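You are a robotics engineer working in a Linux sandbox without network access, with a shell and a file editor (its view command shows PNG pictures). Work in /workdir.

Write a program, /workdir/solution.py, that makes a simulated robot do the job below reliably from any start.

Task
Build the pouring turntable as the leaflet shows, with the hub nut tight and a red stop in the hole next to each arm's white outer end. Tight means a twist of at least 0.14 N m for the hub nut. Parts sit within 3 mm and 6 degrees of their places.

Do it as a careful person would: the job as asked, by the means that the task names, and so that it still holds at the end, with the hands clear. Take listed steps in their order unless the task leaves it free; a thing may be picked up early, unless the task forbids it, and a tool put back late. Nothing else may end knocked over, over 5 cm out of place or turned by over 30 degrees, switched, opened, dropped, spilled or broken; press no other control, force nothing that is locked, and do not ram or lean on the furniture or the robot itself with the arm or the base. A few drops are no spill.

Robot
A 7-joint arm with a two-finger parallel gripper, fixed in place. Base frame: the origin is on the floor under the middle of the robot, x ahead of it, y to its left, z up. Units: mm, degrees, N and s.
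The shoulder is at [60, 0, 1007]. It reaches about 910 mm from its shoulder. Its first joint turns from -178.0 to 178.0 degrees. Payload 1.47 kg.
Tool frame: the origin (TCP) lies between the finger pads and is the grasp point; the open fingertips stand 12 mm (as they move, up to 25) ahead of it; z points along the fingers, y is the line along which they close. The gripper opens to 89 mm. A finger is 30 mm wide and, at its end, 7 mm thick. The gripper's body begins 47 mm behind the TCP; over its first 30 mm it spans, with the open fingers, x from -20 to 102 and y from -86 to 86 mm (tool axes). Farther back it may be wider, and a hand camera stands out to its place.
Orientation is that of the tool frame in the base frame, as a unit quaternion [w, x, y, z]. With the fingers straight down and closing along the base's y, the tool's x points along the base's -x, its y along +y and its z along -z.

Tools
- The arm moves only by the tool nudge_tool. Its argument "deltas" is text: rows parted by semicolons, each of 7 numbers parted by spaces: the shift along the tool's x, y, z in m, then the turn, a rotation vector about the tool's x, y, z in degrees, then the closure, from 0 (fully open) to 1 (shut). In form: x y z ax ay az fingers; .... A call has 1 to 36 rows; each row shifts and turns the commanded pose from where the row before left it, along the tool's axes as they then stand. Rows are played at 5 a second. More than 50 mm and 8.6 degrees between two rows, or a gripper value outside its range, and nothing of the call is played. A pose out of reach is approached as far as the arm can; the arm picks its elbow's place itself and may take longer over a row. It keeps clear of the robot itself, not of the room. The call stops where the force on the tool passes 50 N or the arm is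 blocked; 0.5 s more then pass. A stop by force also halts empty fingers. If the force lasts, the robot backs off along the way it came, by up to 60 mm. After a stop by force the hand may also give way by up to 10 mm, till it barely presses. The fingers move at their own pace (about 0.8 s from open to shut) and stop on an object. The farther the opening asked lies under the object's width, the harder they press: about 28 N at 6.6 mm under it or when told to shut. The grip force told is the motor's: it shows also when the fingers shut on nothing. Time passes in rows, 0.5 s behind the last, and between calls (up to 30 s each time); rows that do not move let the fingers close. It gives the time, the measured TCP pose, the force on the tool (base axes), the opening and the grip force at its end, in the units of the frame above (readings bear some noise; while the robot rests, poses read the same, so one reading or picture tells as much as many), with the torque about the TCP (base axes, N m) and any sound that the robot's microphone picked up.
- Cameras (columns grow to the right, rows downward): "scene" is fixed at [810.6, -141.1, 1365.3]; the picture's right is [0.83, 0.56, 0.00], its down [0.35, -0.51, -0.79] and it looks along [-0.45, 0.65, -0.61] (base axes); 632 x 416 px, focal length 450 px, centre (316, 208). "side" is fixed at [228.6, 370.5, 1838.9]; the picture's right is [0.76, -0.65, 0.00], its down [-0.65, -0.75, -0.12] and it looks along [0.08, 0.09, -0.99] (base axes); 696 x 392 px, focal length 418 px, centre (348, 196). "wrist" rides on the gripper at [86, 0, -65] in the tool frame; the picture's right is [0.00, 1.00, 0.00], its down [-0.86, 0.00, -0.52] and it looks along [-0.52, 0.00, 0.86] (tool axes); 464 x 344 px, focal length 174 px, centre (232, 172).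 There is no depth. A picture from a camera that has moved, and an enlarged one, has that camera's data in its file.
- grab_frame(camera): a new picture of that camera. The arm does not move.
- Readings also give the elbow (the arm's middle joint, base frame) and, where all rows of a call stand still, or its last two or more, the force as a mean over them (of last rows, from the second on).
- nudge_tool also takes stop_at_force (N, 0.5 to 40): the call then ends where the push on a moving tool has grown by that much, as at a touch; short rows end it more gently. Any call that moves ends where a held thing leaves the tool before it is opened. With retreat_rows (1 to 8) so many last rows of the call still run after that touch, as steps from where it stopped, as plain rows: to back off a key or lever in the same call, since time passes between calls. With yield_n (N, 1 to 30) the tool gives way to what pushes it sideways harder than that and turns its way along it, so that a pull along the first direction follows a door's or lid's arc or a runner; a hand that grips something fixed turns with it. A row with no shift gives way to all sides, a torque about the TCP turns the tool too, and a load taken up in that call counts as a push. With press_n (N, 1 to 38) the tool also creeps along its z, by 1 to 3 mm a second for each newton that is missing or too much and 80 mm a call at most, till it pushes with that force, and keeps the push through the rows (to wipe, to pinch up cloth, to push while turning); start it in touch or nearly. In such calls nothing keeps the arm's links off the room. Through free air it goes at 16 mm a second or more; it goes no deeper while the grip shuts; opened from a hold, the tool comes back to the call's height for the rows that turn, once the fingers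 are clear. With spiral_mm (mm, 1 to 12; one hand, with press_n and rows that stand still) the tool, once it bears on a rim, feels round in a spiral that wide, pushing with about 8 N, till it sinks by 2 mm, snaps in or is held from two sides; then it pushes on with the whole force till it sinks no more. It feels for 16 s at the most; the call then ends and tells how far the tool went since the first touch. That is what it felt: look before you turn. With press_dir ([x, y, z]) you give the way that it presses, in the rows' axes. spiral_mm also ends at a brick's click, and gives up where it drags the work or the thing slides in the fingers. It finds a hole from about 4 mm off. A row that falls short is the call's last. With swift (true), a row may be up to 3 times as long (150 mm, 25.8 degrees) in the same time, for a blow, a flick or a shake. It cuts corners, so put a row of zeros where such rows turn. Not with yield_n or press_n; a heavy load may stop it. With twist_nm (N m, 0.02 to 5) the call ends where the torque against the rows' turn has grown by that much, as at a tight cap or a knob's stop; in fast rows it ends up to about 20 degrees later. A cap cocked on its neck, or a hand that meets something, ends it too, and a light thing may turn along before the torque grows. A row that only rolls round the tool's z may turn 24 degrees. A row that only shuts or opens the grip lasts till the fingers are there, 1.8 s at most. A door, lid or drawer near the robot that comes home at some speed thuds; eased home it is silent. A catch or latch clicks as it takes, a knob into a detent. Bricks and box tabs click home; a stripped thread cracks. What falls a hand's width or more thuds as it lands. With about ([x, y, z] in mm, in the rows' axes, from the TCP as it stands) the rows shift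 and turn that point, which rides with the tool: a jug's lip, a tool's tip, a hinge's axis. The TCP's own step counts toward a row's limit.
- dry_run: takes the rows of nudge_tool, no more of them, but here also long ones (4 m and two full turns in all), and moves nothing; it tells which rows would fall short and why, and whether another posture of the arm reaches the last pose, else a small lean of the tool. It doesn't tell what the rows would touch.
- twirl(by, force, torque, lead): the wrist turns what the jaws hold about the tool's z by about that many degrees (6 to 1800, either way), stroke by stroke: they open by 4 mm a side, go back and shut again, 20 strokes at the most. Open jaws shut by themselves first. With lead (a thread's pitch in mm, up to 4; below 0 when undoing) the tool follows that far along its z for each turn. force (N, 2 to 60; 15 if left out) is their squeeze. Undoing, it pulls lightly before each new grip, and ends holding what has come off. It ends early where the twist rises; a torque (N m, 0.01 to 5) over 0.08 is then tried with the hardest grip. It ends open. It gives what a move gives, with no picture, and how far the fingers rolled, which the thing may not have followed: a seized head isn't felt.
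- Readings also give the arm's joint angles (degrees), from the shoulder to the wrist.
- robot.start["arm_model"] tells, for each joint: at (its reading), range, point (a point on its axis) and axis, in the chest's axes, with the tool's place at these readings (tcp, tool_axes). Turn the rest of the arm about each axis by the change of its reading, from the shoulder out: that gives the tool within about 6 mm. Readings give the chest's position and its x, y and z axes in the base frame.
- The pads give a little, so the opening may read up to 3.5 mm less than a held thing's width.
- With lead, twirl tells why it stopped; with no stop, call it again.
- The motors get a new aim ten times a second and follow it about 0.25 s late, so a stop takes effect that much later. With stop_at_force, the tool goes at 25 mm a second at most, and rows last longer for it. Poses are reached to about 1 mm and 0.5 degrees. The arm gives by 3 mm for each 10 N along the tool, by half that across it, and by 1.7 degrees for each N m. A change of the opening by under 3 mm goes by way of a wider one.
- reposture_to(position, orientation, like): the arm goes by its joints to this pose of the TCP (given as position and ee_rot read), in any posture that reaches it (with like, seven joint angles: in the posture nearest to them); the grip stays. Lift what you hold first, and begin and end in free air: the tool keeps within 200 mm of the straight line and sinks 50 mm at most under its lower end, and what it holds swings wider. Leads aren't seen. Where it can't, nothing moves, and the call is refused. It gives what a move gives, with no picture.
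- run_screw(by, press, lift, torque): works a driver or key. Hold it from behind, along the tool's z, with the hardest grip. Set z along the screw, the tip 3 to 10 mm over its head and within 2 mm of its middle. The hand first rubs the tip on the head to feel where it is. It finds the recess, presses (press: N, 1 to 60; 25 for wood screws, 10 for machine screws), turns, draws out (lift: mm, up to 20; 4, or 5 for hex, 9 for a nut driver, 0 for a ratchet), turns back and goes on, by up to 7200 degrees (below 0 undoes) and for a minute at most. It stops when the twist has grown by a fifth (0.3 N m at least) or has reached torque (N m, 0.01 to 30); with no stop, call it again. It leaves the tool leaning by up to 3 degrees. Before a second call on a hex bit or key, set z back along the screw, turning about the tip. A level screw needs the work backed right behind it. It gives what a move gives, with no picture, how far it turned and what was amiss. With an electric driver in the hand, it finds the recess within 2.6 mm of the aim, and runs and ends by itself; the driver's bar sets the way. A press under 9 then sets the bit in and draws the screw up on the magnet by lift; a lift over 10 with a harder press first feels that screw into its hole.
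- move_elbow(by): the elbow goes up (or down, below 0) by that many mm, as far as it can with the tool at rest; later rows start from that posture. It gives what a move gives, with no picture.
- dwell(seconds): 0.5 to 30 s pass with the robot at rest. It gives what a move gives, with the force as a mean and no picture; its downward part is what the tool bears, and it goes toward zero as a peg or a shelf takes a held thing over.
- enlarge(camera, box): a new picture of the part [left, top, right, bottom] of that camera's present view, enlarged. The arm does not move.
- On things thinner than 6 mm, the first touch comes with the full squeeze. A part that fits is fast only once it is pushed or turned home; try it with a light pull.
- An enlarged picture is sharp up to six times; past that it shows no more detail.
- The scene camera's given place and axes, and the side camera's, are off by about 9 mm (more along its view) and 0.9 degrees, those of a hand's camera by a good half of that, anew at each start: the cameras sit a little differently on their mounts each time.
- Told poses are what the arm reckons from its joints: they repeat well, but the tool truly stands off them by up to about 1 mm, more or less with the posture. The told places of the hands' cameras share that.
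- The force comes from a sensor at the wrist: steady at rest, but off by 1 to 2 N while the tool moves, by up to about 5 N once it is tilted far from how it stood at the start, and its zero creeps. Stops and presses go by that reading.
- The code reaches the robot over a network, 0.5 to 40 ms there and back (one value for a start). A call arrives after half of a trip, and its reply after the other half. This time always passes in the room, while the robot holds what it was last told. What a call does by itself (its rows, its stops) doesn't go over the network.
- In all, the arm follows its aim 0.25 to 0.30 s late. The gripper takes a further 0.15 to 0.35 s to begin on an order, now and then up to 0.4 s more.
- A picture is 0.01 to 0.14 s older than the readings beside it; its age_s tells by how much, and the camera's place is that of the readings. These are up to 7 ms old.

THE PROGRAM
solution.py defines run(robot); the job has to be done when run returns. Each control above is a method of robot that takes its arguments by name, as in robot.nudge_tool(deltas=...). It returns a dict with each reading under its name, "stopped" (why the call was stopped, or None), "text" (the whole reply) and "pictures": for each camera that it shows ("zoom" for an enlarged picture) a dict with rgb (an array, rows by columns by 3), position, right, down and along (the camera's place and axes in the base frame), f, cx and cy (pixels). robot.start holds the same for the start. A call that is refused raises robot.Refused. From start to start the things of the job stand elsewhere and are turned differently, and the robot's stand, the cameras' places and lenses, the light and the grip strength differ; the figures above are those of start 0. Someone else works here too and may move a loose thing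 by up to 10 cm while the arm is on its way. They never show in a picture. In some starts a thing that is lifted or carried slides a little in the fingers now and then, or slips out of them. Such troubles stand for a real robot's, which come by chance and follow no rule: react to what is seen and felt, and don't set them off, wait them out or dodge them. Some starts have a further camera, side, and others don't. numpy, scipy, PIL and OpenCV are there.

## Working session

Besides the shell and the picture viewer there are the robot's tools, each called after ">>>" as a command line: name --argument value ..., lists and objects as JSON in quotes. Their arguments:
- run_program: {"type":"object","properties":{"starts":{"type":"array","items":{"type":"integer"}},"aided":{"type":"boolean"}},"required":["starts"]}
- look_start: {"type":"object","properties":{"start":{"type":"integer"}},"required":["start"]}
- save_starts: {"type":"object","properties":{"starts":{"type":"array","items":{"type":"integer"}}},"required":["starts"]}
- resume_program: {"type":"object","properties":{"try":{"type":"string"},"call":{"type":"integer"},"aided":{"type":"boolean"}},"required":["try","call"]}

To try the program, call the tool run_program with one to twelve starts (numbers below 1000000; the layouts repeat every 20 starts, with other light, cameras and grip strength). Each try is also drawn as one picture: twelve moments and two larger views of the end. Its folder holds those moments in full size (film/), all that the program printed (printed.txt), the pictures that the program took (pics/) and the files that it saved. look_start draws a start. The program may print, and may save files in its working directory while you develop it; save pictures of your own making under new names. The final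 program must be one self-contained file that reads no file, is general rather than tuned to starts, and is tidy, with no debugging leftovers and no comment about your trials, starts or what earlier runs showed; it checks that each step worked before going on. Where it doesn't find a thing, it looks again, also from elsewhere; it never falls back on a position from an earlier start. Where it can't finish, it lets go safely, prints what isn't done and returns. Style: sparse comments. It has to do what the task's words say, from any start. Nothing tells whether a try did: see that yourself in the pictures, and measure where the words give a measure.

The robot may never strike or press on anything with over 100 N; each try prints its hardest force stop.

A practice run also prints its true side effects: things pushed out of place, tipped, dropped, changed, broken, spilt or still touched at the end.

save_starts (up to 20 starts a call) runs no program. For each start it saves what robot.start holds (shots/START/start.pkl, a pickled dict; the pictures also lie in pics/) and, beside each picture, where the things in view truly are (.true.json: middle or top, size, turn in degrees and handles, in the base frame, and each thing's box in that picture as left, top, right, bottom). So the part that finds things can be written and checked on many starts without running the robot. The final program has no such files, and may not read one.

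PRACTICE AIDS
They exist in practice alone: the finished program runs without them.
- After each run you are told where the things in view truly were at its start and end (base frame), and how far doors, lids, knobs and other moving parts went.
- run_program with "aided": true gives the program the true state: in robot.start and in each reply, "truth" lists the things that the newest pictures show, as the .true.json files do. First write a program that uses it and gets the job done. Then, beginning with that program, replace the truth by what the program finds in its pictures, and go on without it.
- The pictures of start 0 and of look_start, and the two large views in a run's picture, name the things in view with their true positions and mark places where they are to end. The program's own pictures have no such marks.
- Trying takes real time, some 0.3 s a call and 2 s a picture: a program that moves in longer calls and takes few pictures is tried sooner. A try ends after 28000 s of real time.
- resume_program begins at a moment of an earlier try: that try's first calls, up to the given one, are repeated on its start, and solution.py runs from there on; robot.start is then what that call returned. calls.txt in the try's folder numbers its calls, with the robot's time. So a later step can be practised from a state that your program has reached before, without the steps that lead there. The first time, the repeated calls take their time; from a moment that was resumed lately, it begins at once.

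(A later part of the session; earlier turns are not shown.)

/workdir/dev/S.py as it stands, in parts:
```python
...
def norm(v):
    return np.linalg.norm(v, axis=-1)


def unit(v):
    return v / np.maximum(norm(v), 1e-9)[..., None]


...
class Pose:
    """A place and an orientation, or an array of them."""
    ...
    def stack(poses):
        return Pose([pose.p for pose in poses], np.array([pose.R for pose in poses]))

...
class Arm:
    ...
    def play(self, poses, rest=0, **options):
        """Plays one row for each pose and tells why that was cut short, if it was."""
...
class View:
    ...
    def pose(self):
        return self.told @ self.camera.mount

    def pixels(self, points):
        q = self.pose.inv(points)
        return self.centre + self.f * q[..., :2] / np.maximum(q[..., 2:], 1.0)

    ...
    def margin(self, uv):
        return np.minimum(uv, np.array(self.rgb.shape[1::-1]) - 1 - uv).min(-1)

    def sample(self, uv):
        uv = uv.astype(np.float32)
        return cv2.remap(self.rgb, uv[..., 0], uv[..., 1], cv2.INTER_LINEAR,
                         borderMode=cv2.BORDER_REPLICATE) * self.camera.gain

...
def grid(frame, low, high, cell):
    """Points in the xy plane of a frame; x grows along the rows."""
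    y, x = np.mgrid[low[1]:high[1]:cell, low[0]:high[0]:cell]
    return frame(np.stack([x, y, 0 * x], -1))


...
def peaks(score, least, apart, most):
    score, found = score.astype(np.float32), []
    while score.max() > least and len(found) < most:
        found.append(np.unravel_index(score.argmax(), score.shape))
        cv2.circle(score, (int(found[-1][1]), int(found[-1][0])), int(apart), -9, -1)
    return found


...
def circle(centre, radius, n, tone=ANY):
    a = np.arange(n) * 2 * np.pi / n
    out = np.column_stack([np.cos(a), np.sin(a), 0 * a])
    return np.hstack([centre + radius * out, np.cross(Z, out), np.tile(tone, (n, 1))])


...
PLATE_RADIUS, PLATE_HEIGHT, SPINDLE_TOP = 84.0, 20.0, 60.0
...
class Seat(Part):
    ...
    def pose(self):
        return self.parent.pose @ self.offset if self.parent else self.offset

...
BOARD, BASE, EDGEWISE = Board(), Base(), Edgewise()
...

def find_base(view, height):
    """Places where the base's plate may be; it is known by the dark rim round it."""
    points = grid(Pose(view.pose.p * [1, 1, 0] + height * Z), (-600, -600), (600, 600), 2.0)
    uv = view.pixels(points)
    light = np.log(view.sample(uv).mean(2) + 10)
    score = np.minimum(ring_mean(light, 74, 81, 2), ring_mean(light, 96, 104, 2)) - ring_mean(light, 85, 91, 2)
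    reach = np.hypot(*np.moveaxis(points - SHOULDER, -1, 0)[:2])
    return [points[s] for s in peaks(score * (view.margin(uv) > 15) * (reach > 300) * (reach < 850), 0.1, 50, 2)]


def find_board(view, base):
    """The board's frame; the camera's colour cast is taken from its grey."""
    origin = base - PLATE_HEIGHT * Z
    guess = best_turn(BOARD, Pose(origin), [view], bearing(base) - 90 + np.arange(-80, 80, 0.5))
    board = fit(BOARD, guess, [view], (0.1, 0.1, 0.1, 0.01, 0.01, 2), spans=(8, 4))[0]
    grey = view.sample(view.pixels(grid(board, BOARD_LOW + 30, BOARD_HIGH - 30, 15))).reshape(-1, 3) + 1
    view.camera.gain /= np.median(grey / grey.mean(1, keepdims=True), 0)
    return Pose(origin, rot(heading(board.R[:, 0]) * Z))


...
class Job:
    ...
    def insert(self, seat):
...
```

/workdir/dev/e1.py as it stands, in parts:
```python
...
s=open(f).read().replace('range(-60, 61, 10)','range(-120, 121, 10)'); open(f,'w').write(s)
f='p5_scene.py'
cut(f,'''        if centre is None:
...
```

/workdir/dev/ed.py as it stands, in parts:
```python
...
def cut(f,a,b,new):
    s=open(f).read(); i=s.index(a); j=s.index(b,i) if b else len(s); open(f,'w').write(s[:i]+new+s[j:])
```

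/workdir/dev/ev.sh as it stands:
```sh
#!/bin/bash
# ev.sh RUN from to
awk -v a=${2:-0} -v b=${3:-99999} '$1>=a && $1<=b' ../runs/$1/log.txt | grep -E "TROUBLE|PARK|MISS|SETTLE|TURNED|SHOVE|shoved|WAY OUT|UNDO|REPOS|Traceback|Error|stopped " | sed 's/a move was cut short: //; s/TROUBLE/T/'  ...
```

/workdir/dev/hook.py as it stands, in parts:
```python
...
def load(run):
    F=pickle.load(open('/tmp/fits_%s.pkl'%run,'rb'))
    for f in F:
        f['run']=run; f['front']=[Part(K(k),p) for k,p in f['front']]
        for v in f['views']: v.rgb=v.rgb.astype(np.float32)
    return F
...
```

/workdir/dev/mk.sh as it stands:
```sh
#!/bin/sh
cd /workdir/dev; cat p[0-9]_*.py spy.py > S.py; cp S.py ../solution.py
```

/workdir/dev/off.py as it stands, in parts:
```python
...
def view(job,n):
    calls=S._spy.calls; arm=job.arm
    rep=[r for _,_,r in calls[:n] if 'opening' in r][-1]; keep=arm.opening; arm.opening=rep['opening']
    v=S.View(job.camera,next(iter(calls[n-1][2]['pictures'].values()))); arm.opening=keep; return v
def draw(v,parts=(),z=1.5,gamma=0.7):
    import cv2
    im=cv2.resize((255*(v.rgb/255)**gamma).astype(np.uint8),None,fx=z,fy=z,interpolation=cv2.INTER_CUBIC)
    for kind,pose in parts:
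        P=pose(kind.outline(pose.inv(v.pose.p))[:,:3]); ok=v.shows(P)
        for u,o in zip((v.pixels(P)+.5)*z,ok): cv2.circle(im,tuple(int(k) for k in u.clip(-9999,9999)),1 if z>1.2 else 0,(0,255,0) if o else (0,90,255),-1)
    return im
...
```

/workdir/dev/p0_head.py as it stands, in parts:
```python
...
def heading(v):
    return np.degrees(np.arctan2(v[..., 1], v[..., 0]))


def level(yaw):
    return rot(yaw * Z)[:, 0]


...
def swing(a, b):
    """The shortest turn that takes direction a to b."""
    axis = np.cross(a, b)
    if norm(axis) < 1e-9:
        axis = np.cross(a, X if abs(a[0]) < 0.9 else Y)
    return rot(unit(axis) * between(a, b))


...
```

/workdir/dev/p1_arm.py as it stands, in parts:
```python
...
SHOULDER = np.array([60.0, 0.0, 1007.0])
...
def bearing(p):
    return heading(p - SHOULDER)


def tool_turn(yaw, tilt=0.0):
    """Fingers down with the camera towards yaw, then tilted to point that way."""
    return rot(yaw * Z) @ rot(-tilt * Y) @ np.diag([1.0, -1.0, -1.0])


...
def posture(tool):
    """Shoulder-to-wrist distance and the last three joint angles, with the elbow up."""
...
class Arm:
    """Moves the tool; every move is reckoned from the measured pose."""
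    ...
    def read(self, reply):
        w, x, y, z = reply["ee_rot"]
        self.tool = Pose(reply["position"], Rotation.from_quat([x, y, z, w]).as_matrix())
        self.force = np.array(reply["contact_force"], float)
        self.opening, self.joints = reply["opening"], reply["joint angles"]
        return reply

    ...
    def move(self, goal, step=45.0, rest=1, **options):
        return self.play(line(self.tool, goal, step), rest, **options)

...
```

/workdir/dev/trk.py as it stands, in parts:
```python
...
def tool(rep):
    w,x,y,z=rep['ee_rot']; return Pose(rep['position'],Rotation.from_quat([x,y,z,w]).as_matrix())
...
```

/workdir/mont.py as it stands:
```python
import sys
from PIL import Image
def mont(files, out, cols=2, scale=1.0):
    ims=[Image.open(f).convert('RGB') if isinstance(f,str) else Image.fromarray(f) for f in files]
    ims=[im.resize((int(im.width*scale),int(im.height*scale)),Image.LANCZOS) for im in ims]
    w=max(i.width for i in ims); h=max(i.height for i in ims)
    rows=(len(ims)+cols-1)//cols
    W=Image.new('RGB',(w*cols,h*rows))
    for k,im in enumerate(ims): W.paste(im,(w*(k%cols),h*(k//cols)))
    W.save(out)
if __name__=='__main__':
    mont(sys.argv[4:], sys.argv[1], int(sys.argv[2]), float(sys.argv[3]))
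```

```bash
cd /workdir/dev; cat ../runs/019_start46/log.txt | cut -c1-200; cat cl.py; python cl.py 019_start46 1 27 | cut -c1-220; for r in 21 22 24; do echo == $r; ./ev.sh 019_start$r; done
```

```text
 11   12 elbow [-11.1 -25.9 -19.3 130.9 -13.2  43.3   9.6]
 21   22 elbow [ 81.1 -25.7  17.6 130.8  13.   42.9  -9.7]
 23   26 elbow [167.2 -39.9 -35.1 134.1 -35.6  52.4  26.9]
 25   27 elbow [167.2 -39.9 -35.1 134.1 -35.6  52.4  26.9]
import sys,pickle,numpy as np,re
np.set_printoptions(precision=1,suppress=True,linewidth=200)
start,calls=pickle.load(open('/workdir/runs/%s/calls.pkl'%sys.argv[1],'rb'))
a,b=int(sys.argv[2]),int(sys.argv[3])
for k,(n,kw,rep) in list(enumerate(calls,1))[a-1:b]:
    if 'position' not in rep: continue
    D=np.array([[float(v) for v in r.split()] for r in kw['deltas'].split(';')]) if 'deltas' in kw else np.zeros((0,7))
    extra=[l for l in rep['text'].split('\n') if not re.match(r'(clock|position|ee_rot|contact_force|mean force|ft_torque|opening|finger_force|joint angles|elbow|chest|joints allow)',l)]
    print(k,rep['clock'],n[:5],len(D),D[:,:3].sum(0)*1000,D[:,3:6].sum(0),{k:v for k,v in kw.items() if k not in('deltas','press_dir')},rep['position'],'F',rep['contact_force'],rep['opening'],[round(j) for j in rep['joint angles']],' '.join(extra)[:260])
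1 4.8 nudge 21 [-120.6  103.6 -104.4] [-32.8  31.1 117.5] {} [318.1, 392.4, 1100.2] F [-1.4, -0.9, -0.7] 88.8 [54, -24, 2, 131, 2, 42, -1] 
5 7.8 nudge 11 [-13.1 350.   -8.1] [-23.4   0.   38.6] {} [519.6, 93.8, 1100.6] F [-1.3, -1.0, 0.4] 88.8 [28, -25, -14, 131, -10, 43, 8] 
9 10.7 nudge 11 [-12.9 349.   -5.8] [-22.8   0.   38.6] {} [451.7, -258.6, 1098.4] F [-0.7, -0.6, 0.7] 88.8 [1, -28, -29, 130, -22, 45, 16] 
11 11.9 move_ 0 [0. 0. 0.] [0. 0. 0.] {'by': 200} [451.7, -258.3, 1098.1] F [-0.1, -0.6, 1.2] 88.8 [-11, -26, -19, 131, -13, 43, 10] out of reach, approached as far as the arm can: row 1
12 15.7 nudge 16 [ -17.5 -502.5   -9.9] [ 35.5  -0.3 -60.1] {} [439.9, 280.6, 1098.8] F [-1.9, -1.2, 0.8] 88.8 [28, -24, 7, 130, 5, 43, -3] 
13 16.8 nudge 3 [-1.4 -1.5 -2.2] [ 0.2  0.4 -0.3] {} [437.7, 280.0, 1099.5] F [-1.4, -1.4, 0.7] 88.8 [28, -24, 7, 131, 5, 42, -4] 
17 20.6 nudge 15 [ -16.1 -476.5  -11.7] [ 33.6   0.2 -55.4] {} [-35.1, 461.2, 1101.0] F [-0.9, -0.2, -1.3] 88.8 [67, -28, 29, 130, 22, 45, -17] 
21 21.8 move_ 0 [0. 0. 0.] [0. 0. 0.] {'by': 200} [-35.0, 461.1, 1100.8] F [-1.1, -0.8, -1.2] 88.8 [81, -26, 18, 131, 13, 43, -10] out of reach, approached as far as the arm can: row 1
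22 24.7 nudge 11 [ -13.5 -350.2   -7.8] [ 23.3  -0.3 -38.3] {} [-167.9, 371.4, 1100.2] F [0.1, 0.0, -1.4] 88.8 [167, -40, -35, 134, -36, 52, 27] out of reach, approached as far as the arm can: row 5 (row 5: the arm would
23 25.5 move_ 0 [0. 0. 0.] [0. 0. 0.] {'by': 200} [-167.8, 371.8, 1100.2] F [-0.1, 0.2, -1.8] 88.8 [167, -40, -35, 134, -36, 52, 27] out of reach, approached as far as the arm can: row 1
24 26.3 nudge 7 [  21.3 -196.7   13.2] [ 13.   -0.1 -21.7] {} [-167.8, 371.8, 1100.1] F [0.3, 0.1, -1.8] 88.8 [167, -40, -35, 134, -36, 52, 27] out of reach, approached as far as the arm can: row 1 (row 1: the arm would 
25 27.2 move_ 0 [0. 0. 0.] [0. 0. 0.] {'by': 200} [-167.8, 371.8, 1100.1] F [0.1, 0.3, -1.8] 88.8 [167, -40, -35, 134, -36, 52, 27] out of reach, approached as far as the arm can: row 1
26 28.0 nudge 7 [  21.3 -196.7   13.1] [ 13.   -0.1 -21.7] {} [-167.8, 371.8, 1100.1] F [0.0, 0.5, -1.8] 88.8 [167, -40, -35, 134, -36, 52, 27] out of reach, approached as far as the arm can: row 1 (row 1: the arm would 
27 28.9 nudge 2 [0. 0. 0.] [0. 0. 0.] {} [-167.8, 371.8, 1100.1] F [0.4, 0.4, -2.0] 88.8 [167, -40, -35, 134, -36, 52, 27] 
== 21
 69   98   stopped nudge_tool INJECTED at row 0: left the tool
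 69   98 T INJECTED at row 0: left the tool
154  221   stopped nudge_tool INJECTED at row 0: left the tool
154  221 T INJECTED at row 0: left the tool
172  246 T the ball is no longer there
202  292   stopped nudge_tool INJECTED at row 2: left the tool
202  292 T INJECTED at row 2: left the tool
221  319 T the ball is no longer there
282  411 lower [-0.   0.2  1.9] [-0.5  0.5  0.7] stopped in row 4: the force on
283  415   stopped nudge_tool stopped in row 3: it sank and bears again, or is held from two sides; 
286  576   stopped twirl the twist at the wrist rose to the torque asked for
310  616 lower [-0.4  0.2  0.1] [0.1 0.  0.8] stopped in row 7: the force on
321  629 T the arm has moved
366  697 T the arm is no longer there
== 22
197  280 lower [ 0.2 -0.5  1.8] [-0.4 -0.5  0.3] stopped in row 4: the force on
198  286   stopped nudge_tool stopped in row 3: it sank and bears again, or is held from two sides; 
201  447   stopped twirl the twist at the wrist rose to the torque asked for
269  549 lower [-0.1  0.5 -0.1] [-0.1 -0.1  0.1] stopped in row 7: the force on
== 24
 35   46 T the grip missed the cage
 73  104   stopped nudge_tool INJECTED at row 10: left the tool
 73  104 T INJECTED at row 10: left the tool
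243  352 lower [-0.3 -0.   1.4] [ 0.1 -0.5  0.5] stopped in row 5: the force on
244  360   stopped nudge_tool stopped in row 3: it sank and bears again, or is held from two sides; 
247  511   stopped twirl the twist at the wrist rose to the torque asked for
```

```bash
cd /workdir; head -40 runs/018_start46/calls.txt | tr '\n' ';'; grep ^017 /tmp/hook017.log; pgrep -af hook2
```

```text
1 4.8 s nudge_tool;2 4.8 s grab_frame;3 4.9 s enlarge;4 7.7 s nudge_tool;5 7.7 s grab_frame;6 7.8 s enlarge;7 12.9 s nudge_tool;8 12.9 s enlarge;9 12.9 s enlarge;10 16.7 s nudge_tool;11 16.7 s enlarge;12 16.7 s enlarge;13 17.8 s move_elbow;14 21.6 s nudge_tool;15 21.6 s enlarge;16 21.6 s enlarge;17 23.4 s move_elbow;18 27.2 s nudge_tool;19 27.2 s enlarge;20 27.2 s enlarge;21 27.2 s enlarge;22 27.3 s enlarge;23 27.3 s enlarge;24 27.3 s enlarge;25 33.5 s nudge_tool;26 33.5 s enlarge;27 35.1 s nudge_tool;28 35.1 s enlarge;29 38.4 s nudge_tool;30 38.4 s enlarge;31 39.4 s nudge_tool;32 41.8 s nudge_tool;33 43.7 s nudge_tool;34 45.1 s nudge_tool;35 46.1 s move_elbow;36 49.9 s nudge_tool;37 49.9 s enlarge;38 50.0 s enlarge;39 51.1 s nudge_tool;40 57.1 s nudge_tool;017_start22 134
017_start24 90
017_start30 123
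017_start36 84
017_start39 65
017_start21 47
017_start27 57
017_start28 53
```

```bash
cd /workdir/dev; cat > /tmp/a.py <<'EOF'
import sys; sys.path.insert(0,'/workdir/dev')
import off,S,numpy as np,cv2
from S import *
cal=S.calibrate; ims=[]
def hooked(camera,bv,fv,base):
    b,sh=cal(camera,bv,fv,base); print('cal',bv[0].number,base,'->',b,'%.2f'%sh)
    ims.append(cv2.resize(off.draw(bv[0],[(BASE,Pose(b))],z=1.3),(464,344))); return b,sh
S.calibrate=hooked
fb=S.find_base
def h2(view,h):
    r=fb(view,h); print('find',view.number,r); ims.append(cv2.resize(off.draw(view,[(BASE,Pose(p)) for p in r],z=1.3),(464,344))); return r
S.find_base=h2
off.play('019_start46')
ims=ims[:9]; ims+=[0*ims[0]]*(-len(ims)%3)
cv2.imwrite('/tmp/m.png',np.vstack([np.hstack(ims[i:i+3]) for i in range(0,len(ims),3)])[...,::-1])
EOF
python /tmp/a.py 2>&1 | grep -v "^ \|Traceback"
```

```text
S.Trouble: a move was cut short: out of reach
find 2 [array([324.1, 485.5, 760. ]), array([236.1, 537.5, 760. ])]
cal 3 [324.1 485.5 760. ] -> [328.6 488.7 760.8] 0.28
cal 4 [236.1 537.5 760. ] -> [233.7 516.2 748.5] 0.24
find 6 [array([471.3, 503.7, 760. ]), array([287.3, 519.7, 760. ])]
cal 7 [471.3 503.7 760. ] -> [442.9 513.3 920.7] 0.39
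cal 8 [287.3 519.7 760. ] -> [226.4 622.1 629.3] 0.07
find 10 []
find 14 [array([222.1, 604.3, 760. ]), array([124.1, 668.3, 760. ])]
cal 15 [222.1 604.3 760. ] -> [185.8 584.7 831.6] 0.50
cal 16 [124.1 668.3 760. ] -> [121.5 727.5 733.3] 0.37
find 18 [array([483.8, 554.5, 760. ]), array([-40.2, 294.5, 760. ])]
cal 19 [483.8 554.5 760. ] -> [554.3 559.1 713.6] 0.11
cal 20 [-40.2 294.5 760. ] -> [-88.5 248.9 739.8] 0.18
```

View /tmp/m.png

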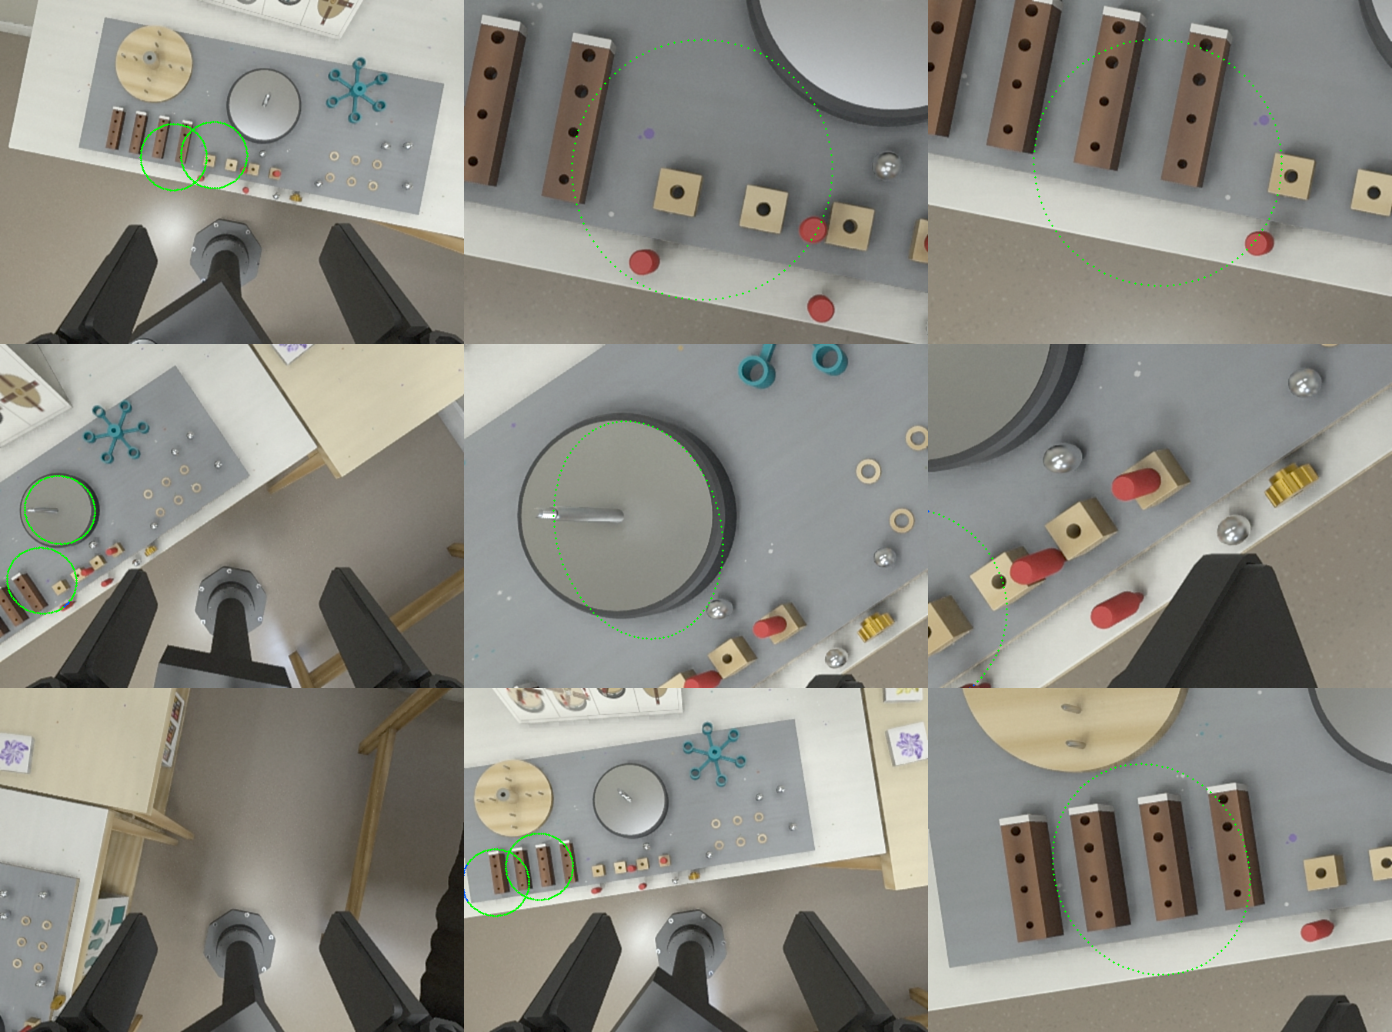

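```bash
cd /workdir/dev; python - <<'EOF'
import pickle,glob,numpy as np
start,calls=pickle.load(open('/workdir/runs/019_start46/calls.pkl','rb'))
print(calls[21][2]['text']); print(start['chest position'], start['joint angles'])
for j in start['arm_model']['joints'] if 'joints' in start['arm_model'] else []: print(j)
import collections
c=collections.Counter()
for f in sorted(glob.glob('/workdir/runs/01[3-9]_*/calls.pkl')):
    s,cs=pickle.load(open(f,'rb'))
    el=[r for n,k,r in cs if n=='move_elbow']
    j3=[abs(r['joint angles'][2]) for n,k,r in cs if 'joint angles' in r]
    short=[r['text'].split('out of reach')[1][:150].split('\n')[0] for n,k,r in cs if n=='nudge_tool' and 'out of reach' in r['text']]
    print(f.split('/')[-2],np.round(s['chest position']),'elbow',len(el),'after>15:',sum(abs(r['joint angles'][2])>15 for r in el),'max j3 %.0f'%max(j3),'short',len(short), short[:1])
EOF
```

```text
clock: 24.7
position: [-167.9, 371.4, 1100.2]
ee_rot: [-0.234, 0.472, 0.84, 0.131]
contact_force: [0.1, 0.0, -1.4]
ft_torque: [0.07, 0.07, -0.02]
opening: 88.8
finger_force: 0.3
joint angles: [167.2, -39.9, -35.0, 134.1, -35.6, 52.4, 26.9]
elbow: [218.1, -4.8, 1259.1]
out of reach, approached as far as the arm can: row 5 (row 5: the arm would meet the robot's body; short by 40.0 mm and 5.0 degrees)
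joints allow a turn about the tool's z of: [0.0, -200.0]
chest position: [-0.0, 0.1, 1007.1]
chest axes: [[1.0, 0.0, 0.0], [0.0, 1.0, 0.0], [0.0, 0.0, 1.0]]
[-0.0, 0.1, 1007.1] [82.1, 0.4, 1.0, 108.0, 0.0, 71.6, -96.9]
013_start0 [  -0.   -0. 1007.] elbow 41 after>15: 38 max j3 40 short 0 []
013_start10 [   0.   -0. 1007.] elbow 40 after>15: 36 max j3 46 short 0 []
013_start3 [  -0.    0. 1007.] elbow 23 after>15: 17 max j3 34 short 0 []
013_start4 [   0.    0. 1007.] elbow 34 after>15: 29 max j3 31 short 0 []
013_start5 [   0.   -0. 1007.] elbow 40 after>15: 36 max j3 60 short 0 []
013_start6 [  -0.   -0. 1007.] elbow 13 after>15: 11 max j3 40 short 0 []
013_start7 [   0.    0. 1007.] elbow 19 after>15: 17 max j3 35 short 0 []
013_start9 [  -0.   -0. 1007.] elbow 26 after>15: 23 max j3 54 short 0 []
014_start0 [  -0.   -0. 1007.] elbow 52 after>15: 45 max j3 41 short 0 []
014_start11 [   0.    0. 1007.] elbow 33 after>15: 30 max j3 62 short 0 []
014_start12 [   0.    0. 1007.] elbow 41 after>15: 37 max j3 42 short 0 []
014_start13 [   0.   -0. 1007.] elbow 38 after>15: 32 max j3 79 short 0 []
014_start18 [  -0.    0. 1007.] elbow 21 after>15: 17 max j3 48 short 0 []
014_start3 [  -0.    0. 1007.] elbow 38 after>15: 29 max j3 37 short 0 []
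014_start6 [  -0.   -0. 1007.] elbow 38 after>15: 32 max j3 74 short 0 []
014_start9 [  -0.   -0. 1007.] elbow 54 after>15: 45 max j3 50 short 0 []
015_start0 [  -0.   -0. 1007.] elbow 36 after>15: 35 max j3 39 short 0 []
015_start14 [  -0.    0. 1007.] elbow 45 after>15: 39 max j3 46 short 0 []
015_start15 [  -0.   -0. 1007.] elbow 46 after>15: 41 max j3 36 short 0 []
015_start17 [   0.   -0. 1007.] elbow 43 after>15: 36 max j3 44 short 0 []
015_start18 [  -0.    0. 1007.] elbow 25 after>15: 19 max j3 51 short 0 []
015_start19 [  -0.    0. 1007.] elbow 30 after>15: 29 max j3 58 short 0 []
015_start5 [   0.   -0. 1007.] elbow 47 after>15: 38 max j3 45 short 0 []
015_start9 [  -0.   -0. 1007.] elbow 17 after>15: 14 max j3 50 short 0 []
016_start21 [   0.    0. 1007.] elbow 39 after>15: 35 max j3 44 short 0 []
016_start22 [   0.    0. 1007.] elbow 43 after>15: 40 max j3 44 short 0 []
016_start24 [   0.    0. 1007.] elbow 68 after>15: 62 max j3 49 short 0 []
016_start27 [  -0.   -0. 1007.] elbow 51 after>15: 46 max j3 38 short 0 []
016_start28 [   0.   -0. 1007.] elbow 20 after>15: 16 max j3 25 short 0 []
016_start30 [  -0.   -0. 1007.] elbow 64 after>15: 59 max j3 40 short 0 []
016_start36 [  -0.   -0. 1007.] elbow 43 after>15: 40 max j3 42 short 0 []
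016_start39 [   0.   -0. 1007.] elbow 33 after>15: 31 max j3 40 short 0 []
017_start21 [   0.    0. 1007.] elbow 49 after>15: 44 max j3 40 short 1 [', approached as far as the arm can: row 1 (row 1: the arm is stretched; short by 8.0 mm and 1.0 degrees)']
017_start22 [   0.    0. 1007.] elbow 134 after>15: 122 max j3 52 short 0 []
017_start24 [   0.    0. 1007.] elbow 64 after>15: 60 max j3 35 short 0 []
017_start27 [  -0.   -0. 1007.] elbow 72 after>15: 61 max j3 91 short 0 []
017_start28 [   0.   -0. 1007.] elbow 46 after>15: 35 max j3 41 short 0 []
017_start30 [  -0.   -0. 1007.] elbow 91 after>15: 85 max j3 41 short 0 []
017_start36 [  -0.   -0. 1007.] elbow 66 after>15: 60 max j3 60 short 0 []
017_start39 [   0.   -0. 1007.] elbow 47 after>15: 42 max j3 36 short 0 []
019_start21 [   0.    0. 1007.] elbow 35 after>15: 27 max j3 44 short 0 []
019_start22 [   0.    0. 1007.] elbow 37 after>15: 32 max j3 44 short 0 []
019_start24 [   0.    0. 1007.] elbow 31 after>15: 28 max j3 35 short 0 []
019_start46 [  -0.    0. 1007.] elbow 4 after>15: 4 max j3 35 short 3 [", approached as far as the arm can: row 5 (row 5: the arm would meet the robot's body; short by 40.0 mm and 5.0 degrees)"]
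```

```bash
cd /workdir; cat > solution.py <<'EOF'
def run(robot):
    print(robot.start["text"])
EOF
```

```text
(no output)
```

>>> resume_program --try "018_start46" --call 244

```text
start 46: the program ran to its end; ended at 376 s after 0 calls; force stops 0; side effects: sp nut is still touched; picture: runs/020_start46/film.png
truly, at the start (base frame, mm): ball cage middle [713.0, 427.0, 749.0], turned -69.0 degrees; steel ball middle [691.0, 273.0, 750.0], turned -101.0 degrees; steel ball middle [428.0, 426.0, 750.0], turned 149.0 degrees; steel ball middle [681.0, 162.0, 750.0], turned -111.0 degrees; steel ball middle [400.0, 320.0, 739.0], turned -4.0 degrees; steel ball middle [738.0, 243.0, 750.0], turned -89.0 degrees; steel ball middle [502.0, 289.0, 750.0], turned -136.0 degrees; turntable platter middle [328.0, 765.0, 756.0], turned -46.0 degrees; turntable arm middle [159.0, 682.0, 748.0], turned 45.0 degrees; canvas stop middle [267.0, 461.0, 747.0], turned -12.0 degrees; turntable arm middle [200.0, 641.0, 748.0], turned 45.0 degrees; canvas stop middle [365.0, 419.0, 758.0], turned -114.0 degrees; turntable arm middle [241.0, 600.0, 748.0], turned 45.0 degrees; canvas stop middle [343.0, 375.0, 747.0], turned -33.0 degrees; turntable arm middle [282.0, 559.0, 748.0], turned 45.0 degrees; canvas stop middle [426.0, 369.0, 760.0], turned -45.0 degrees
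truly, at the end (base frame, mm): ball cage middle [495.0, 524.0, 769.0], turned -55.0 degrees; steel ball middle [524.0, 585.0, 770.0], turned -80.0 degrees; steel ball middle [457.0, 580.0, 770.0], turned 159.0 degrees; steel ball middle [563.0, 529.0, 770.0], turned -81.0 degrees; steel ball middle [534.0, 467.0, 770.0], turned -5.0 degrees; steel ball middle [428.0, 518.0, 770.0], turned -49.0 degrees; steel ball middle [466.0, 462.0, 770.0], turned -126.0 degrees; turntable platter middle [495.0, 524.0, 795.0], turned 0.0 degrees; turntable arm middle [159.0, 682.0, 748.0], turned 45.0 degrees; canvas stop middle [267.0, 461.0, 747.0], turned -12.0 degrees; turntable arm middle [200.0, 641.0, 748.0], turned 45.0 degrees; canvas stop middle [365.0, 419.0, 758.0], turned -114.0 degrees; turntable arm middle [241.0, 600.0, 748.0], turned 45.0 degrees; canvas stop middle [343.0, 375.0, 747.0], turned -33.0 degrees; turntable arm middle [282.0, 559.0, 748.0], turned 45.0 degrees; canvas stop middle [426.0, 369.0, 760.0], turned -45.0 degrees
clock: 375.5
position: [494.3, 359.0, 872.2]
ee_rot: [0.004, 0.947, 0.321, 0.0]
contact_force: [0.2, -0.7, 0.1]
ft_torque: [0.08, 0.03, 0.01]
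opening: 28.8
finger_force: 26.3
joint angles: [46.6, 70.9, -41.3, 26.3, -141.8, -88.8, 172.2]
elbow: [284.2, 187.0, 1064.9]
out of reach, approached as far as the arm can: row 4 (row 4: the arm is stretched; short by 28.0 mm and 2.0 degrees)
joints allow a turn about the tool's z of: [10.0, -350.0]
chest position: [-0.0, 0.1, 1007.1]
chest axes: [[1.0, 0.0, 0.0], [0.0, 1.0, 0.0], [0.0, 0.0, 1.0]]
```

```bash
cd /workdir/dev; python - <<'EOF'
import pickle,glob,numpy as np
for f in sorted(glob.glob('/workdir/runs/01[5-9]_*/calls.pkl')):
    s,cs=pickle.load(open(f,'rb'))
    J=np.array([r['joint angles'] for n,k,r in cs if 'joint angles' in r])
    if J[:,5].min()<25 or abs(J[:,4]).max()>85: print(f.split('/')[-2],'j5 %.0f..%.0f j6 min %.0f j7 %.0f..%.0f j1 %.0f..%.0f'%(J[:,4].min(),J[:,4].max(),J[:,5].min(),J[:,6].min(),J[:,6].max(),J[:,0].min(),J[:,0].max()))
print(s['arm_model'])
EOF
cat p0_head.py p1_arm.py > ../solution.py; cat >> ../solution.py <<'EOF'
def note(*a): print(*a)
def run(robot):
    np.set_printoptions(precision=1,suppress=True)
    arm=Arm(robot); arm.closure=1.0
    def rep(like):
        x,y,z,w=Rotation.from_matrix(arm.tool.R).as_quat()
        try:
            r=arm.read(robot.reposture_to(position=arm.tool.p.tolist(),orientation=[w,x,y,z],like=[float(a) for a in like])); print('OK',r['text'])
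        except robot.Refused as e: print('REFUSED',e)
        return arm.joints[5]>0
    print(arm.move(Pose([440,330,1000],arm.tool.R)),arm.joints)
    if rep([bearing(arm.tool.p),20,0,80,0,70,posture(arm.tool)[3]]): return
    for tilt in (30,50,65):
        b=bearing(arm.tool.p); yaw=heading((swing(arm.tool.axis,-Z)@arm.tool.R)[:,0])
        R=tool_turn(b,tilt)@tool_turn(b).T@tool_turn(yaw)
        print(arm.move(Pose((SHOULDER+560*level(b))*[1,1,0]+1020*Z,R)),arm.joints)
        if rep([bearing(arm.tool.p),0,0,80,0,20,posture(arm.tool)[3]]): return
EOF
```

```text
015_start0 j5 -34..59 j6 min 18 j7 -147..172 j1 5..99
015_start14 j5 -42..37 j6 min 19 j7 -159..167 j1 5..92
015_start15 j5 -34..44 j6 min 19 j7 -111..159 j1 13..98
015_start17 j5 -30..30 j6 min 19 j7 -163..176 j1 13..93
015_start18 j5 -29..64 j6 min 22 j7 -146..175 j1 22..102
015_start19 j5 -24..23 j6 min 18 j7 -87..101 j1 22..91
015_start5 j5 -31..39 j6 min 18 j7 -108..167 j1 22..99
015_start9 j5 -15..63 j6 min 20 j7 -145..176 j1 24..98
016_start21 j5 -17..28 j6 min 19 j7 -163..88 j1 14..90
016_start22 j5 -24..30 j6 min 20 j7 -93..84 j1 26..94
016_start24 j5 -26..28 j6 min 19 j7 -164..175 j1 16..103
016_start27 j5 -25..44 j6 min 20 j7 -87..175 j1 6..85
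016_start28 j5 -16..15 j6 min 18 j7 -147..86 j1 17..86
016_start30 j5 -26..27 j6 min 19 j7 -114..88 j1 18..82
016_start36 j5 -24..26 j6 min 20 j7 -96..82 j1 26..100
016_start39 j5 -24..26 j6 min 19 j7 -88..100 j1 23..88
017_start21 j5 -57..33 j6 min 20 j7 -163..166 j1 20..100
017_start22 j5 -60..83 j6 min 20 j7 -135..160 j1 -13..115
017_start24 j5 -22..28 j6 min 19 j7 -164..176 j1 11..84
017_start27 j5 -60..78 j6 min 19 j7 -112..176 j1 5..107
017_start28 j5 -45..54 j6 min 19 j7 -152..161 j1 -6..97
017_start30 j5 -80..32 j6 min 19 j7 -115..176 j1 13..98
017_start36 j5 -28..40 j6 min 20 j7 -117..176 j1 23..103
017_start39 j5 -21..25 j6 min 18 j7 -87..100 j1 30..92
019_start21 j5 -29..28 j6 min 19 j7 -163..174 j1 30..95
019_start22 j5 -27..30 j6 min 20 j7 -103..175 j1 30..94
019_start24 j5 -26..28 j6 min 19 j7 -164..176 j1 22..83
{'at': [82.09, 0.42, 1.03, 108.03, -0.04, 71.62, -96.94], 'range': [[-175.0, 175.0], [-116.0, 118.0], [-175.0, 175.0], [-3.0, 181.0], [-175.0, 175.0], [-95.0, 178.0], [-175.0, 175.0]], 'point': [[60.0, 0.0, 0.0], [60.0, 0.0, 0.0], [60.3, 2.1, 293.0], [66.6, 54.2, 292.6], [108.4, 401.2, 257.7], [108.4, 401.2, 257.7], [117.5, 476.5, 160.6]], 'axis': [[0.0, 0.0, 1.0], [-0.9905, 0.1376, 0.0], [0.001, 0.0073, 1.0], [-0.9928, 0.1198, 0.0001], [0.1136, 0.9418, -0.3165], [-0.9928, 0.1196, -0.0005], [0.0003, -0.0013, -1.0]], 'slides': [False, False, False, False, False, False, False], 'tcp': [117.6, 476.3, 10.8], 'tool_axes': [[-1.0, -0.0013, -0.0003], [-0.0013, 1.0, -0.0013], [0.0003, -0.0013, -1.0]]}
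```

>>> resume_program --try "018_start46" --call 244

```text
start 46: the program ran to its end; ended at 381 s after 8 calls; force stops 0; side effects: sp nut is still touched; picture: runs/021_start46/film.png
truly, at the start (base frame, mm): ball cage middle [713.0, 427.0, 749.0], turned -69.0 degrees; steel ball middle [691.0, 273.0, 750.0], turned -101.0 degrees; steel ball middle [428.0, 426.0, 750.0], turned 149.0 degrees; steel ball middle [681.0, 162.0, 750.0], turned -111.0 degrees; steel ball middle [400.0, 320.0, 739.0], turned -4.0 degrees; steel ball middle [738.0, 243.0, 750.0], turned -89.0 degrees; steel ball middle [502.0, 289.0, 750.0], turned -136.0 degrees; turntable platter middle [328.0, 765.0, 756.0], turned -46.0 degrees; turntable arm middle [159.0, 682.0, 748.0], turned 45.0 degrees; canvas stop middle [267.0, 461.0, 747.0], turned -12.0 degrees; turntable arm middle [200.0, 641.0, 748.0], turned 45.0 degrees; canvas stop middle [365.0, 419.0, 758.0], turned -114.0 degrees; turntable arm middle [241.0, 600.0, 748.0], turned 45.0 degrees; canvas stop middle [343.0, 375.0, 747.0], turned -33.0 degrees; turntable arm middle [282.0, 559.0, 748.0], turned 45.0 degrees; canvas stop middle [426.0, 369.0, 760.0], turned -45.0 degrees
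truly, at the end (base frame, mm): turntable platter middle [495.0, 524.0, 795.0], turned 0.0 degrees; turntable arm middle [159.0, 682.0, 748.0], turned 45.0 degrees; canvas stop middle [267.0, 461.0, 747.0], turned -12.0 degrees; turntable arm middle [200.0, 641.0, 748.0], turned 45.0 degrees; canvas stop middle [365.0, 419.0, 758.0], turned -114.0 degrees; turntable arm middle [241.0, 600.0, 748.0], turned 45.0 degrees; canvas stop middle [343.0, 375.0, 747.0], turned -33.0 degrees; turntable arm middle [282.0, 559.0, 748.0], turned 45.0 degrees; canvas stop middle [426.0, 369.0, 760.0], turned -45.0 degrees; hub nut middle [497.0, 379.0, 1011.0], turned -38.0 degrees; turntable base middle [495.0, 523.0, 781.0], turned -45.0 degrees; turntable parts board middle [481.0, 509.0, 742.0], turned -45.0 degrees
None [60.6, 46.8, -48.0, 54.7, -147.7, -89.9, 165.9]
REFUSED it found no way there; nothing moved
None [77.1, 28.4, -56.8, 83.3, -143.0, -53.6, 157.1]
REFUSED it found no way there; nothing moved
None [90.4, 6.2, -58.1, 110.7, -147.1, -18.4, 150.6]
REFUSED it found no way there; nothing moved
None [105.9, -9.4, -66.6, 125.8, -159.9, 7.6, 155.1]
REFUSED it found no way there; nothing moved
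```

```bash
cd /workdir/dev; cat ed.py; python - <<'EOF'
from ed import *
cut('p5_scene.py','def find_base(','def find_board(','''def find_base(view, height):
    """Places where the base's plate may be; it is known by the dark rim round it."""
    points = grid(Pose(view.pose.p * [1, 1, 0] + height * Z), (-600, -600), (600, 600), 2.0)
    uv = view.pixels(points)
    slope = np.stack(np.gradient(cv2.GaussianBlur(np.log(view.sample(uv).mean(2) + 10), (0, 0), 0.8)), -1)
    slope /= norm(slope)[..., None] + 0.02
    out = np.moveaxis(np.mgrid[-90:91:2, -90:91:2], 0, -1)
    ring = abs(norm(out) - PLATE_RADIUS) < 2
    score = -sum(cv2.filter2D(slope[..., k], -1, ring * unit(out)[..., k] / ring.sum()) for k in (0, 1))
    reach = norm((points - SHOULDER)[..., :2])
    return [points[s] for s in peaks(score * (view.margin(uv) > 15) * (reach > 300) * (reach < 850), 0.25, 50, 3)]


''')
EOF
./mk.sh; cat > t14.py <<'EOF'
import sys,glob,json,types,numpy as np,re
from PIL import Image
import S
from S import *
pk=S.peaks
def p2(score,least,apart,most):
    f=pk(score,0.05,apart,most); p2.s=[round(float(score[s]),2) for s in f]; return pk(score,least,apart,most)
S.peaks=p2
cam=types.SimpleNamespace(mount=Pose([0,0,0]),gain=np.ones(3,np.float32),arm=types.SimpleNamespace(opening=89,tool=None))
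for d in sorted(glob.glob('/workdir/runs/01[3-9]_*')):
    for f in [f for f in sorted(glob.glob(d+'/pics/*_wrist.png')) if '/000_' not in f]:
        j=json.load(open(f[:-4]+'.json'))
        if not 1100<j['position'][2]<1230: continue
        j['rgb']=np.array(Image.open(f).convert('RGB'))
        v=View(cam,j); r=find_base(v,760)
        print(d.split('/')[-1],f.split('/')[-1][:3],p2.s,[p[:2].round() for p in r])
EOF
python t14.py 2>&1 | cut -c1-150
```

```text
def sub(f,a,b):
    s=open(f).read(); assert s.count(a)==1,(f,a[:60],s.count(a)); open(f,'w').write(s.replace(a,b))
def cut(f,a,b,new):
    s=open(f).read(); i=s.index(a); j=s.index(b,i) if b else len(s); open(f,'w').write(s[:i]+new+s[j:])
013_start0 004 [0.9, 0.31, 0.3] [array([390., 558.]), array([654.,  98.]), array([164., 404.])]
013_start10 002 [0.94, 0.35, 0.32] [array([391., 487.]), array([-63., 745.]), array([109., 327.])]
013_start3 002 [0.94, 0.33, 0.32] [array([416., 527.]), array([670.,  75.]), array([100., 335.])]
013_start4 002 [0.93, 0.33, 0.33] [array([381., 480.]), array([639.,  38.]), array([ 97., 326.])]
013_start5 002 [0.91, 0.39, 0.32] [array([352., 595.]), array([152., 417.]), array([610., 135.])]
013_start6 004 [0.89, 0.37, 0.35] [array([495., 530.]), array([747.,  78.]), array([143., 330.])]
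013_start7 002 [0.92, 0.37, 0.36] [array([419., 461.]), array([683.,  15.]), array([171., 331.])]
013_start9 002 [0.89, 0.33, 0.29] [array([388., 409.]), array([138., 313.]), array([226., 613.])]
014_start0 004 [0.9, 0.31, 0.3] [array([391., 558.]), array([655.,  98.]), array([165., 402.])]
014_start11 002 [0.94, 0.37, 0.3] [array([318., 487.]), array([584.,  39.]), array([608., 633.])]
014_start12 002 [0.87, 0.35, 0.34] [array([349., 532.]), array([151., 408.]), array([611.,  70.])]
014_start13 004 [0.94, 0.36, 0.33] [array([390., 490.]), array([-64., 754.]), array([632.,  32.])]
014_start18 002 [0.9, 0.37, 0.31] [array([359., 457.]), array([105., 331.]), array([631.,  -1.])]
014_start3 002 [0.94, 0.33, 0.32] [array([416., 527.]), array([670.,  75.]), array([100., 335.])]
014_start6 004 [0.89, 0.37, 0.35] [array([495., 530.]), array([747.,  78.]), array([143., 330.])]
014_start9 002 [0.89, 0.33, 0.29] [array([388., 409.]), array([138., 313.]), array([226., 613.])]
015_start0 004 [0.9, 0.3, 0.29] [array([390., 558.]), array([654.,  98.]), array([228., 760.])]
015_start14 004 [0.9, 0.34, 0.33] [array([461., 553.]), array([211., 423.]), array([717.,  89.])]
015_start15 002 [0.84, 0.34, 0.3] [array([462., 488.]), array([130., 326.]), array([204., 394.])]
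015_start17 004 [0.83, 0.35, 0.35] [array([391., 494.]), array([655.,  32.]), array([177., 326.])]
015_start17 008 [0.74, 0.37, 0.33] [array([388., 502.]), array([670.,   6.]), array([652., 546.])]
015_start18 002 [0.9, 0.37, 0.31] [array([359., 457.]), array([105., 331.]), array([631.,  -1.])]
015_start19 002 [0.92, 0.36, 0.34] [array([350., 456.]), array([604.,  26.]), array([348., 284.])]
015_start5 002 [0.91, 0.4, 0.32] [array([352., 596.]), array([152., 416.]), array([610., 134.])]
015_start9 002 [0.89, 0.33, 0.3] [array([389., 409.]), array([137., 313.]), array([687., 561.])]
016_start21 004 [0.94, 0.32, 0.31] [array([457., 488.]), array([717.,  36.]), array([185., 320.])]
016_start22 002 [0.91, 0.28, 0.27] [array([324., 489.]), array([-132.,  755.]), array([ 68., 335.])]
016_start24 004 [0.91, 0.31, 0.3] [array([387., 492.]), array([-13., 348.]), array([-69., 752.])]
016_start27 002 [0.91, 0.34, 0.33] [array([421., 454.]), array([ 85., 328.]), array([159., 406.])]
016_start28 004 [0.91, 0.35, 0.31] [array([496., 520.]), array([172., 316.]), array([332., 722.])]
016_start30 002 [0.89, 0.31, 0.29] [array([386., 489.]), array([ 88., 321.]), array([336., 165.])]
016_start36 002 [0.94, 0.36, 0.29] [array([324., 495.]), array([612.,  69.]), array([622., 613.])]
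016_start39 002 [0.95, 0.42, 0.39] [array([357., 453.]), array([607.,   9.]), array([107., 335.])]
017_start21 004 [0.94, 0.31, 0.31] [array([456., 487.]), array([716.,  35.]), array([192., 315.])]
017_start22 002 [0.91, 0.28, 0.27] [array([324., 489.]), array([-132.,  755.]), array([ 68., 335.])]
017_start24 004 [0.91, 0.32, 0.31] [array([387., 492.]), array([-13., 346.]), array([225., 428.])]
017_start27 002 [0.91, 0.33, 0.33] [array([421., 454.]), array([ 85., 328.]), array([159., 406.])]
017_start28 004 [0.91, 0.35, 0.31] [array([496., 520.]), array([172., 316.]), array([332., 722.])]
017_start30 002 [0.9, 0.3, 0.3] [array([386., 490.]), array([660.,  28.]), array([126., 368.])]
017_start36 002 [0.93, 0.36, 0.29] [array([324., 495.]), array([612.,  69.]), array([ 20., 339.])]
017_start39 002 [0.95, 0.42, 0.39] [array([357., 453.]), array([607.,   9.]), array([107., 335.])]
018_start41 004 [0.73, 0.35, 0.34] [array([466., 498.]), array([182., 330.]), array([152., 616.])]
018_start43 002 [0.93, 0.33, 0.33] [array([425., 520.]), array([681.,  66.]), array([-21., 778.])]
018_start45 004 [0.89, 0.42, 0.32] [array([350., 590.]), array([150., 412.]), array([612., 130.])]
018_start46 002 [0.5, 0.38, 0.35] [array([492., 520.]), array([150., 382.]), array([308., 764.])]
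018_start46 006 [0.51, 0.35, 0.34] [array([489., 534.]), array([771.,  34.]), array([661., 512.])]
018_start52 004 [0.9, 0.33, 0.32] [array([359., 528.]), array([101., 334.]), array([193., 734.])]
018_start54 002 [0.92, 0.31, 0.3] [array([462., 571.]), array([718., 109.]), array([160., 333.])]
018_start58 002 [0.78, 0.41, 0.37] [array([360., 450.]), array([112., 316.]), array([632., -20.])]
018_start58 007 [0.71, 0.35, 0.3] [array([348., 456.]), array([638., -36.]), array([630., 612.])]
018_start60 002 [0.93, 0.3, 0.3] [array([392., 561.]), array([ 76., 403.]), array([650.,  99.])]
019_start21 004 [0.94, 0.32, 0.31] [array([457., 488.]), array([717.,  36.]), array([185., 320.])]
019_start22 002 [0.91, 0.29, 0.28] [array([325., 489.]), array([607.,  51.]), array([-131.,  755.])]
019_start24 004 [0.91, 0.3, 0.3] [array([387., 492.]), array([-13., 346.]), array([-71., 752.])]
019_start46 002 [0.5, 0.4, 0.35] [array([494., 518.]), array([150., 382.]), array([308., 764.])]
019_start46 007 [0.5, 0.35, 0.33] [array([489., 533.]), array([151., 469.]), array([771.,  35.])]
019_start46 011 [0.33, 0.33, 0.3] [array([  91., -521.]), array([ 223., -273.]), array([753.,  17.])]
019_start46 016 [0.51, 0.36, 0.33] [array([494., 520.]), array([248., 278.]), array([304., 768.])]
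019_start46 020 [0.43, 0.34, 0.32] [array([506., 523.]), array([320., 767.]), array([-232.,   91.])]
```

```bash
cd /workdir/dev; cat > t15.py <<'EOF'
import sys,glob,json,types,numpy as np,re
from PIL import Image
import S
from S import *
cam=types.SimpleNamespace(mount=Pose([0,0,0]),gain=np.ones(3,np.float32),arm=types.SimpleNamespace(opening=89,tool=None))
ims=[]
for f in ['018_start46/pics/002','018_start41/pics/004','018_start58/pics/002','018_start43/pics/002','015_start17/pics/004','018_start45/pics/004']:
    f='/workdir/runs/%s_wrist.png'%f; j=json.load(open(f[:-4]+'.json')); j['rgb']=np.array(Image.open(f).convert('RGB'))
    v=View(cam,j); b=find_base(v,760)[0]
    r=np.arange(70,100,1.); P=b+r[:,None,None]*np.array([level(a) for a in range(0,360,5)])
    prof=np.log(v.sample(v.pixels(P)).mean(2)+10).mean(1)
    print(f[14:26],j['f'],j['rgb'].shape,np.round(j['position']),'edge at',r[np.gradient(prof).argmin()],r[np.gradient(prof).argmax()])
    ims.append(v.sample(v.pixels(grid(Pose(b),(-120,-120),(120,120),0.75))).astype(np.uint8))
    cv2.circle(ims[-1],(160,160),112,(0,255,0),1)
cv2.imwrite('/tmp/m.png',np.vstack([np.hstack(ims[:3]),np.hstack(ims[3:])])[...,::-1])
EOF
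python t15.py; grep -h calibrated ../runs/01[5-9]*/log.txt | cut -c1-100 | sort -u -k4 | head -30
```

```text
018_start46/ 173.6 (344, 464, 3) [ 340.  426. 1202.] edge at 82.0 91.0
018_start41/ 173.6 (344, 464, 3) [ 406.  376. 1201.] edge at 87.0 93.0
018_start58/ 173.6 (344, 464, 3) [ 342.  426. 1201.] edge at 90.0 95.0
018_start43/ 173.6 (344, 464, 3) [ 331.  434. 1201.] edge at 85.0 90.0
015_start17/ 173.6 (344, 464, 3) [ 385.  394. 1201.] edge at 88.0 93.0
018_start45/ 173.6 (344, 464, 3) [ 300.  452. 1201.] edge at 86.0 91.0
 12   16 calibrated [318.2 488.1 761.6] 0.98 [-2.9 -0.1  4.1]
 12   16 calibrated [318.2 488.1 761.7] 0.99 [-2.9 -0.1  4.1]
 12   16 calibrated [318.2 488.2 761.7] 0.99 [-2.9 -0.1  4.1]
 14   18 calibrated [319.2 487.9 761.7] 1.00 [ 0.3  6.  -2.1]
 14   18 calibrated [319.3 487.9 761.6] 1.00 [ 0.2  6.  -2.1]
 13   16 calibrated [351.7 593.5 762.1] 0.99 [-0.9  0.4  0.1]
 13   16 calibrated [352.8 451.4 761.8] 0.99 [-1.5  6.4  3.8]
 14   17 calibrated [352.9 451.7 761.2] 1.00 [  3.2  -0.5 -12.3]
 13   17 calibrated [352.9 452.5 762.2] 1.00 [-6.2  2.2 -8.4]
 13   17 calibrated [353.  452.5 762.2] 1.00 [-6.2  2.3 -8.4]
 15   19 calibrated [387.4 488.  762.1] 0.99 [-2.   4.5 -5.9]
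 15   19 calibrated [387.4 488.1 761.9] 0.99 [-2.   4.5 -5.9]
 15   19 calibrated [387.4 488.1 761.9] 1.00 [-2.   4.5 -5.9]
 13   15 calibrated [387.5 417.4 762. ] 1.00 [-2.3 -5.4  4.2]
 13   17 calibrated [387.6 488.  761.8] 1.00 [0.7 1.8 4.5]
 13   18 calibrated [387.7 488.1 761.8] 1.00 [0.8 1.8 4.5]
 17   20 calibrated [387.8 487.1 761.8] 1.00 [-2.6  3.4  7.7]
 15   18 calibrated [389.6 557.9 761.5] 0.99 [-1.9 -1.   1.9]
 13   17 calibrated [423.6 453.2 762.3] 0.98 [-0.4 -0.1  5.1]
 13   17 calibrated [423.6 453.3 762.4] 0.97 [-0.4 -0.1  5.1]
 13   18 calibrated [458.6 488.  762.5] 1.00 [ 1.7 -0.6 -6.6]
 13   18 calibrated [458.6 488.  762.5] 1.00 [ 1.8 -0.6 -6.5]
 14   20 calibrated [458.8 488.1 762.5] 1.00 [ 1.7 -0.6 -6.5]
 12   15 calibrated [459.7 488.1 762.1] 0.99 [-0.6 -1.1  5.9]
 13   17 calibrated [460.5 558.9 762. ] 1.00 [-0.5 -3.  -0.6]
 15   20 calibrated [495.2 522.3 762.1] 0.99 [-0.   0.7 -1.6]
 15   20 calibrated [495.2 522.4 762.1] 0.99 [-0.   0.7 -1.6]
```

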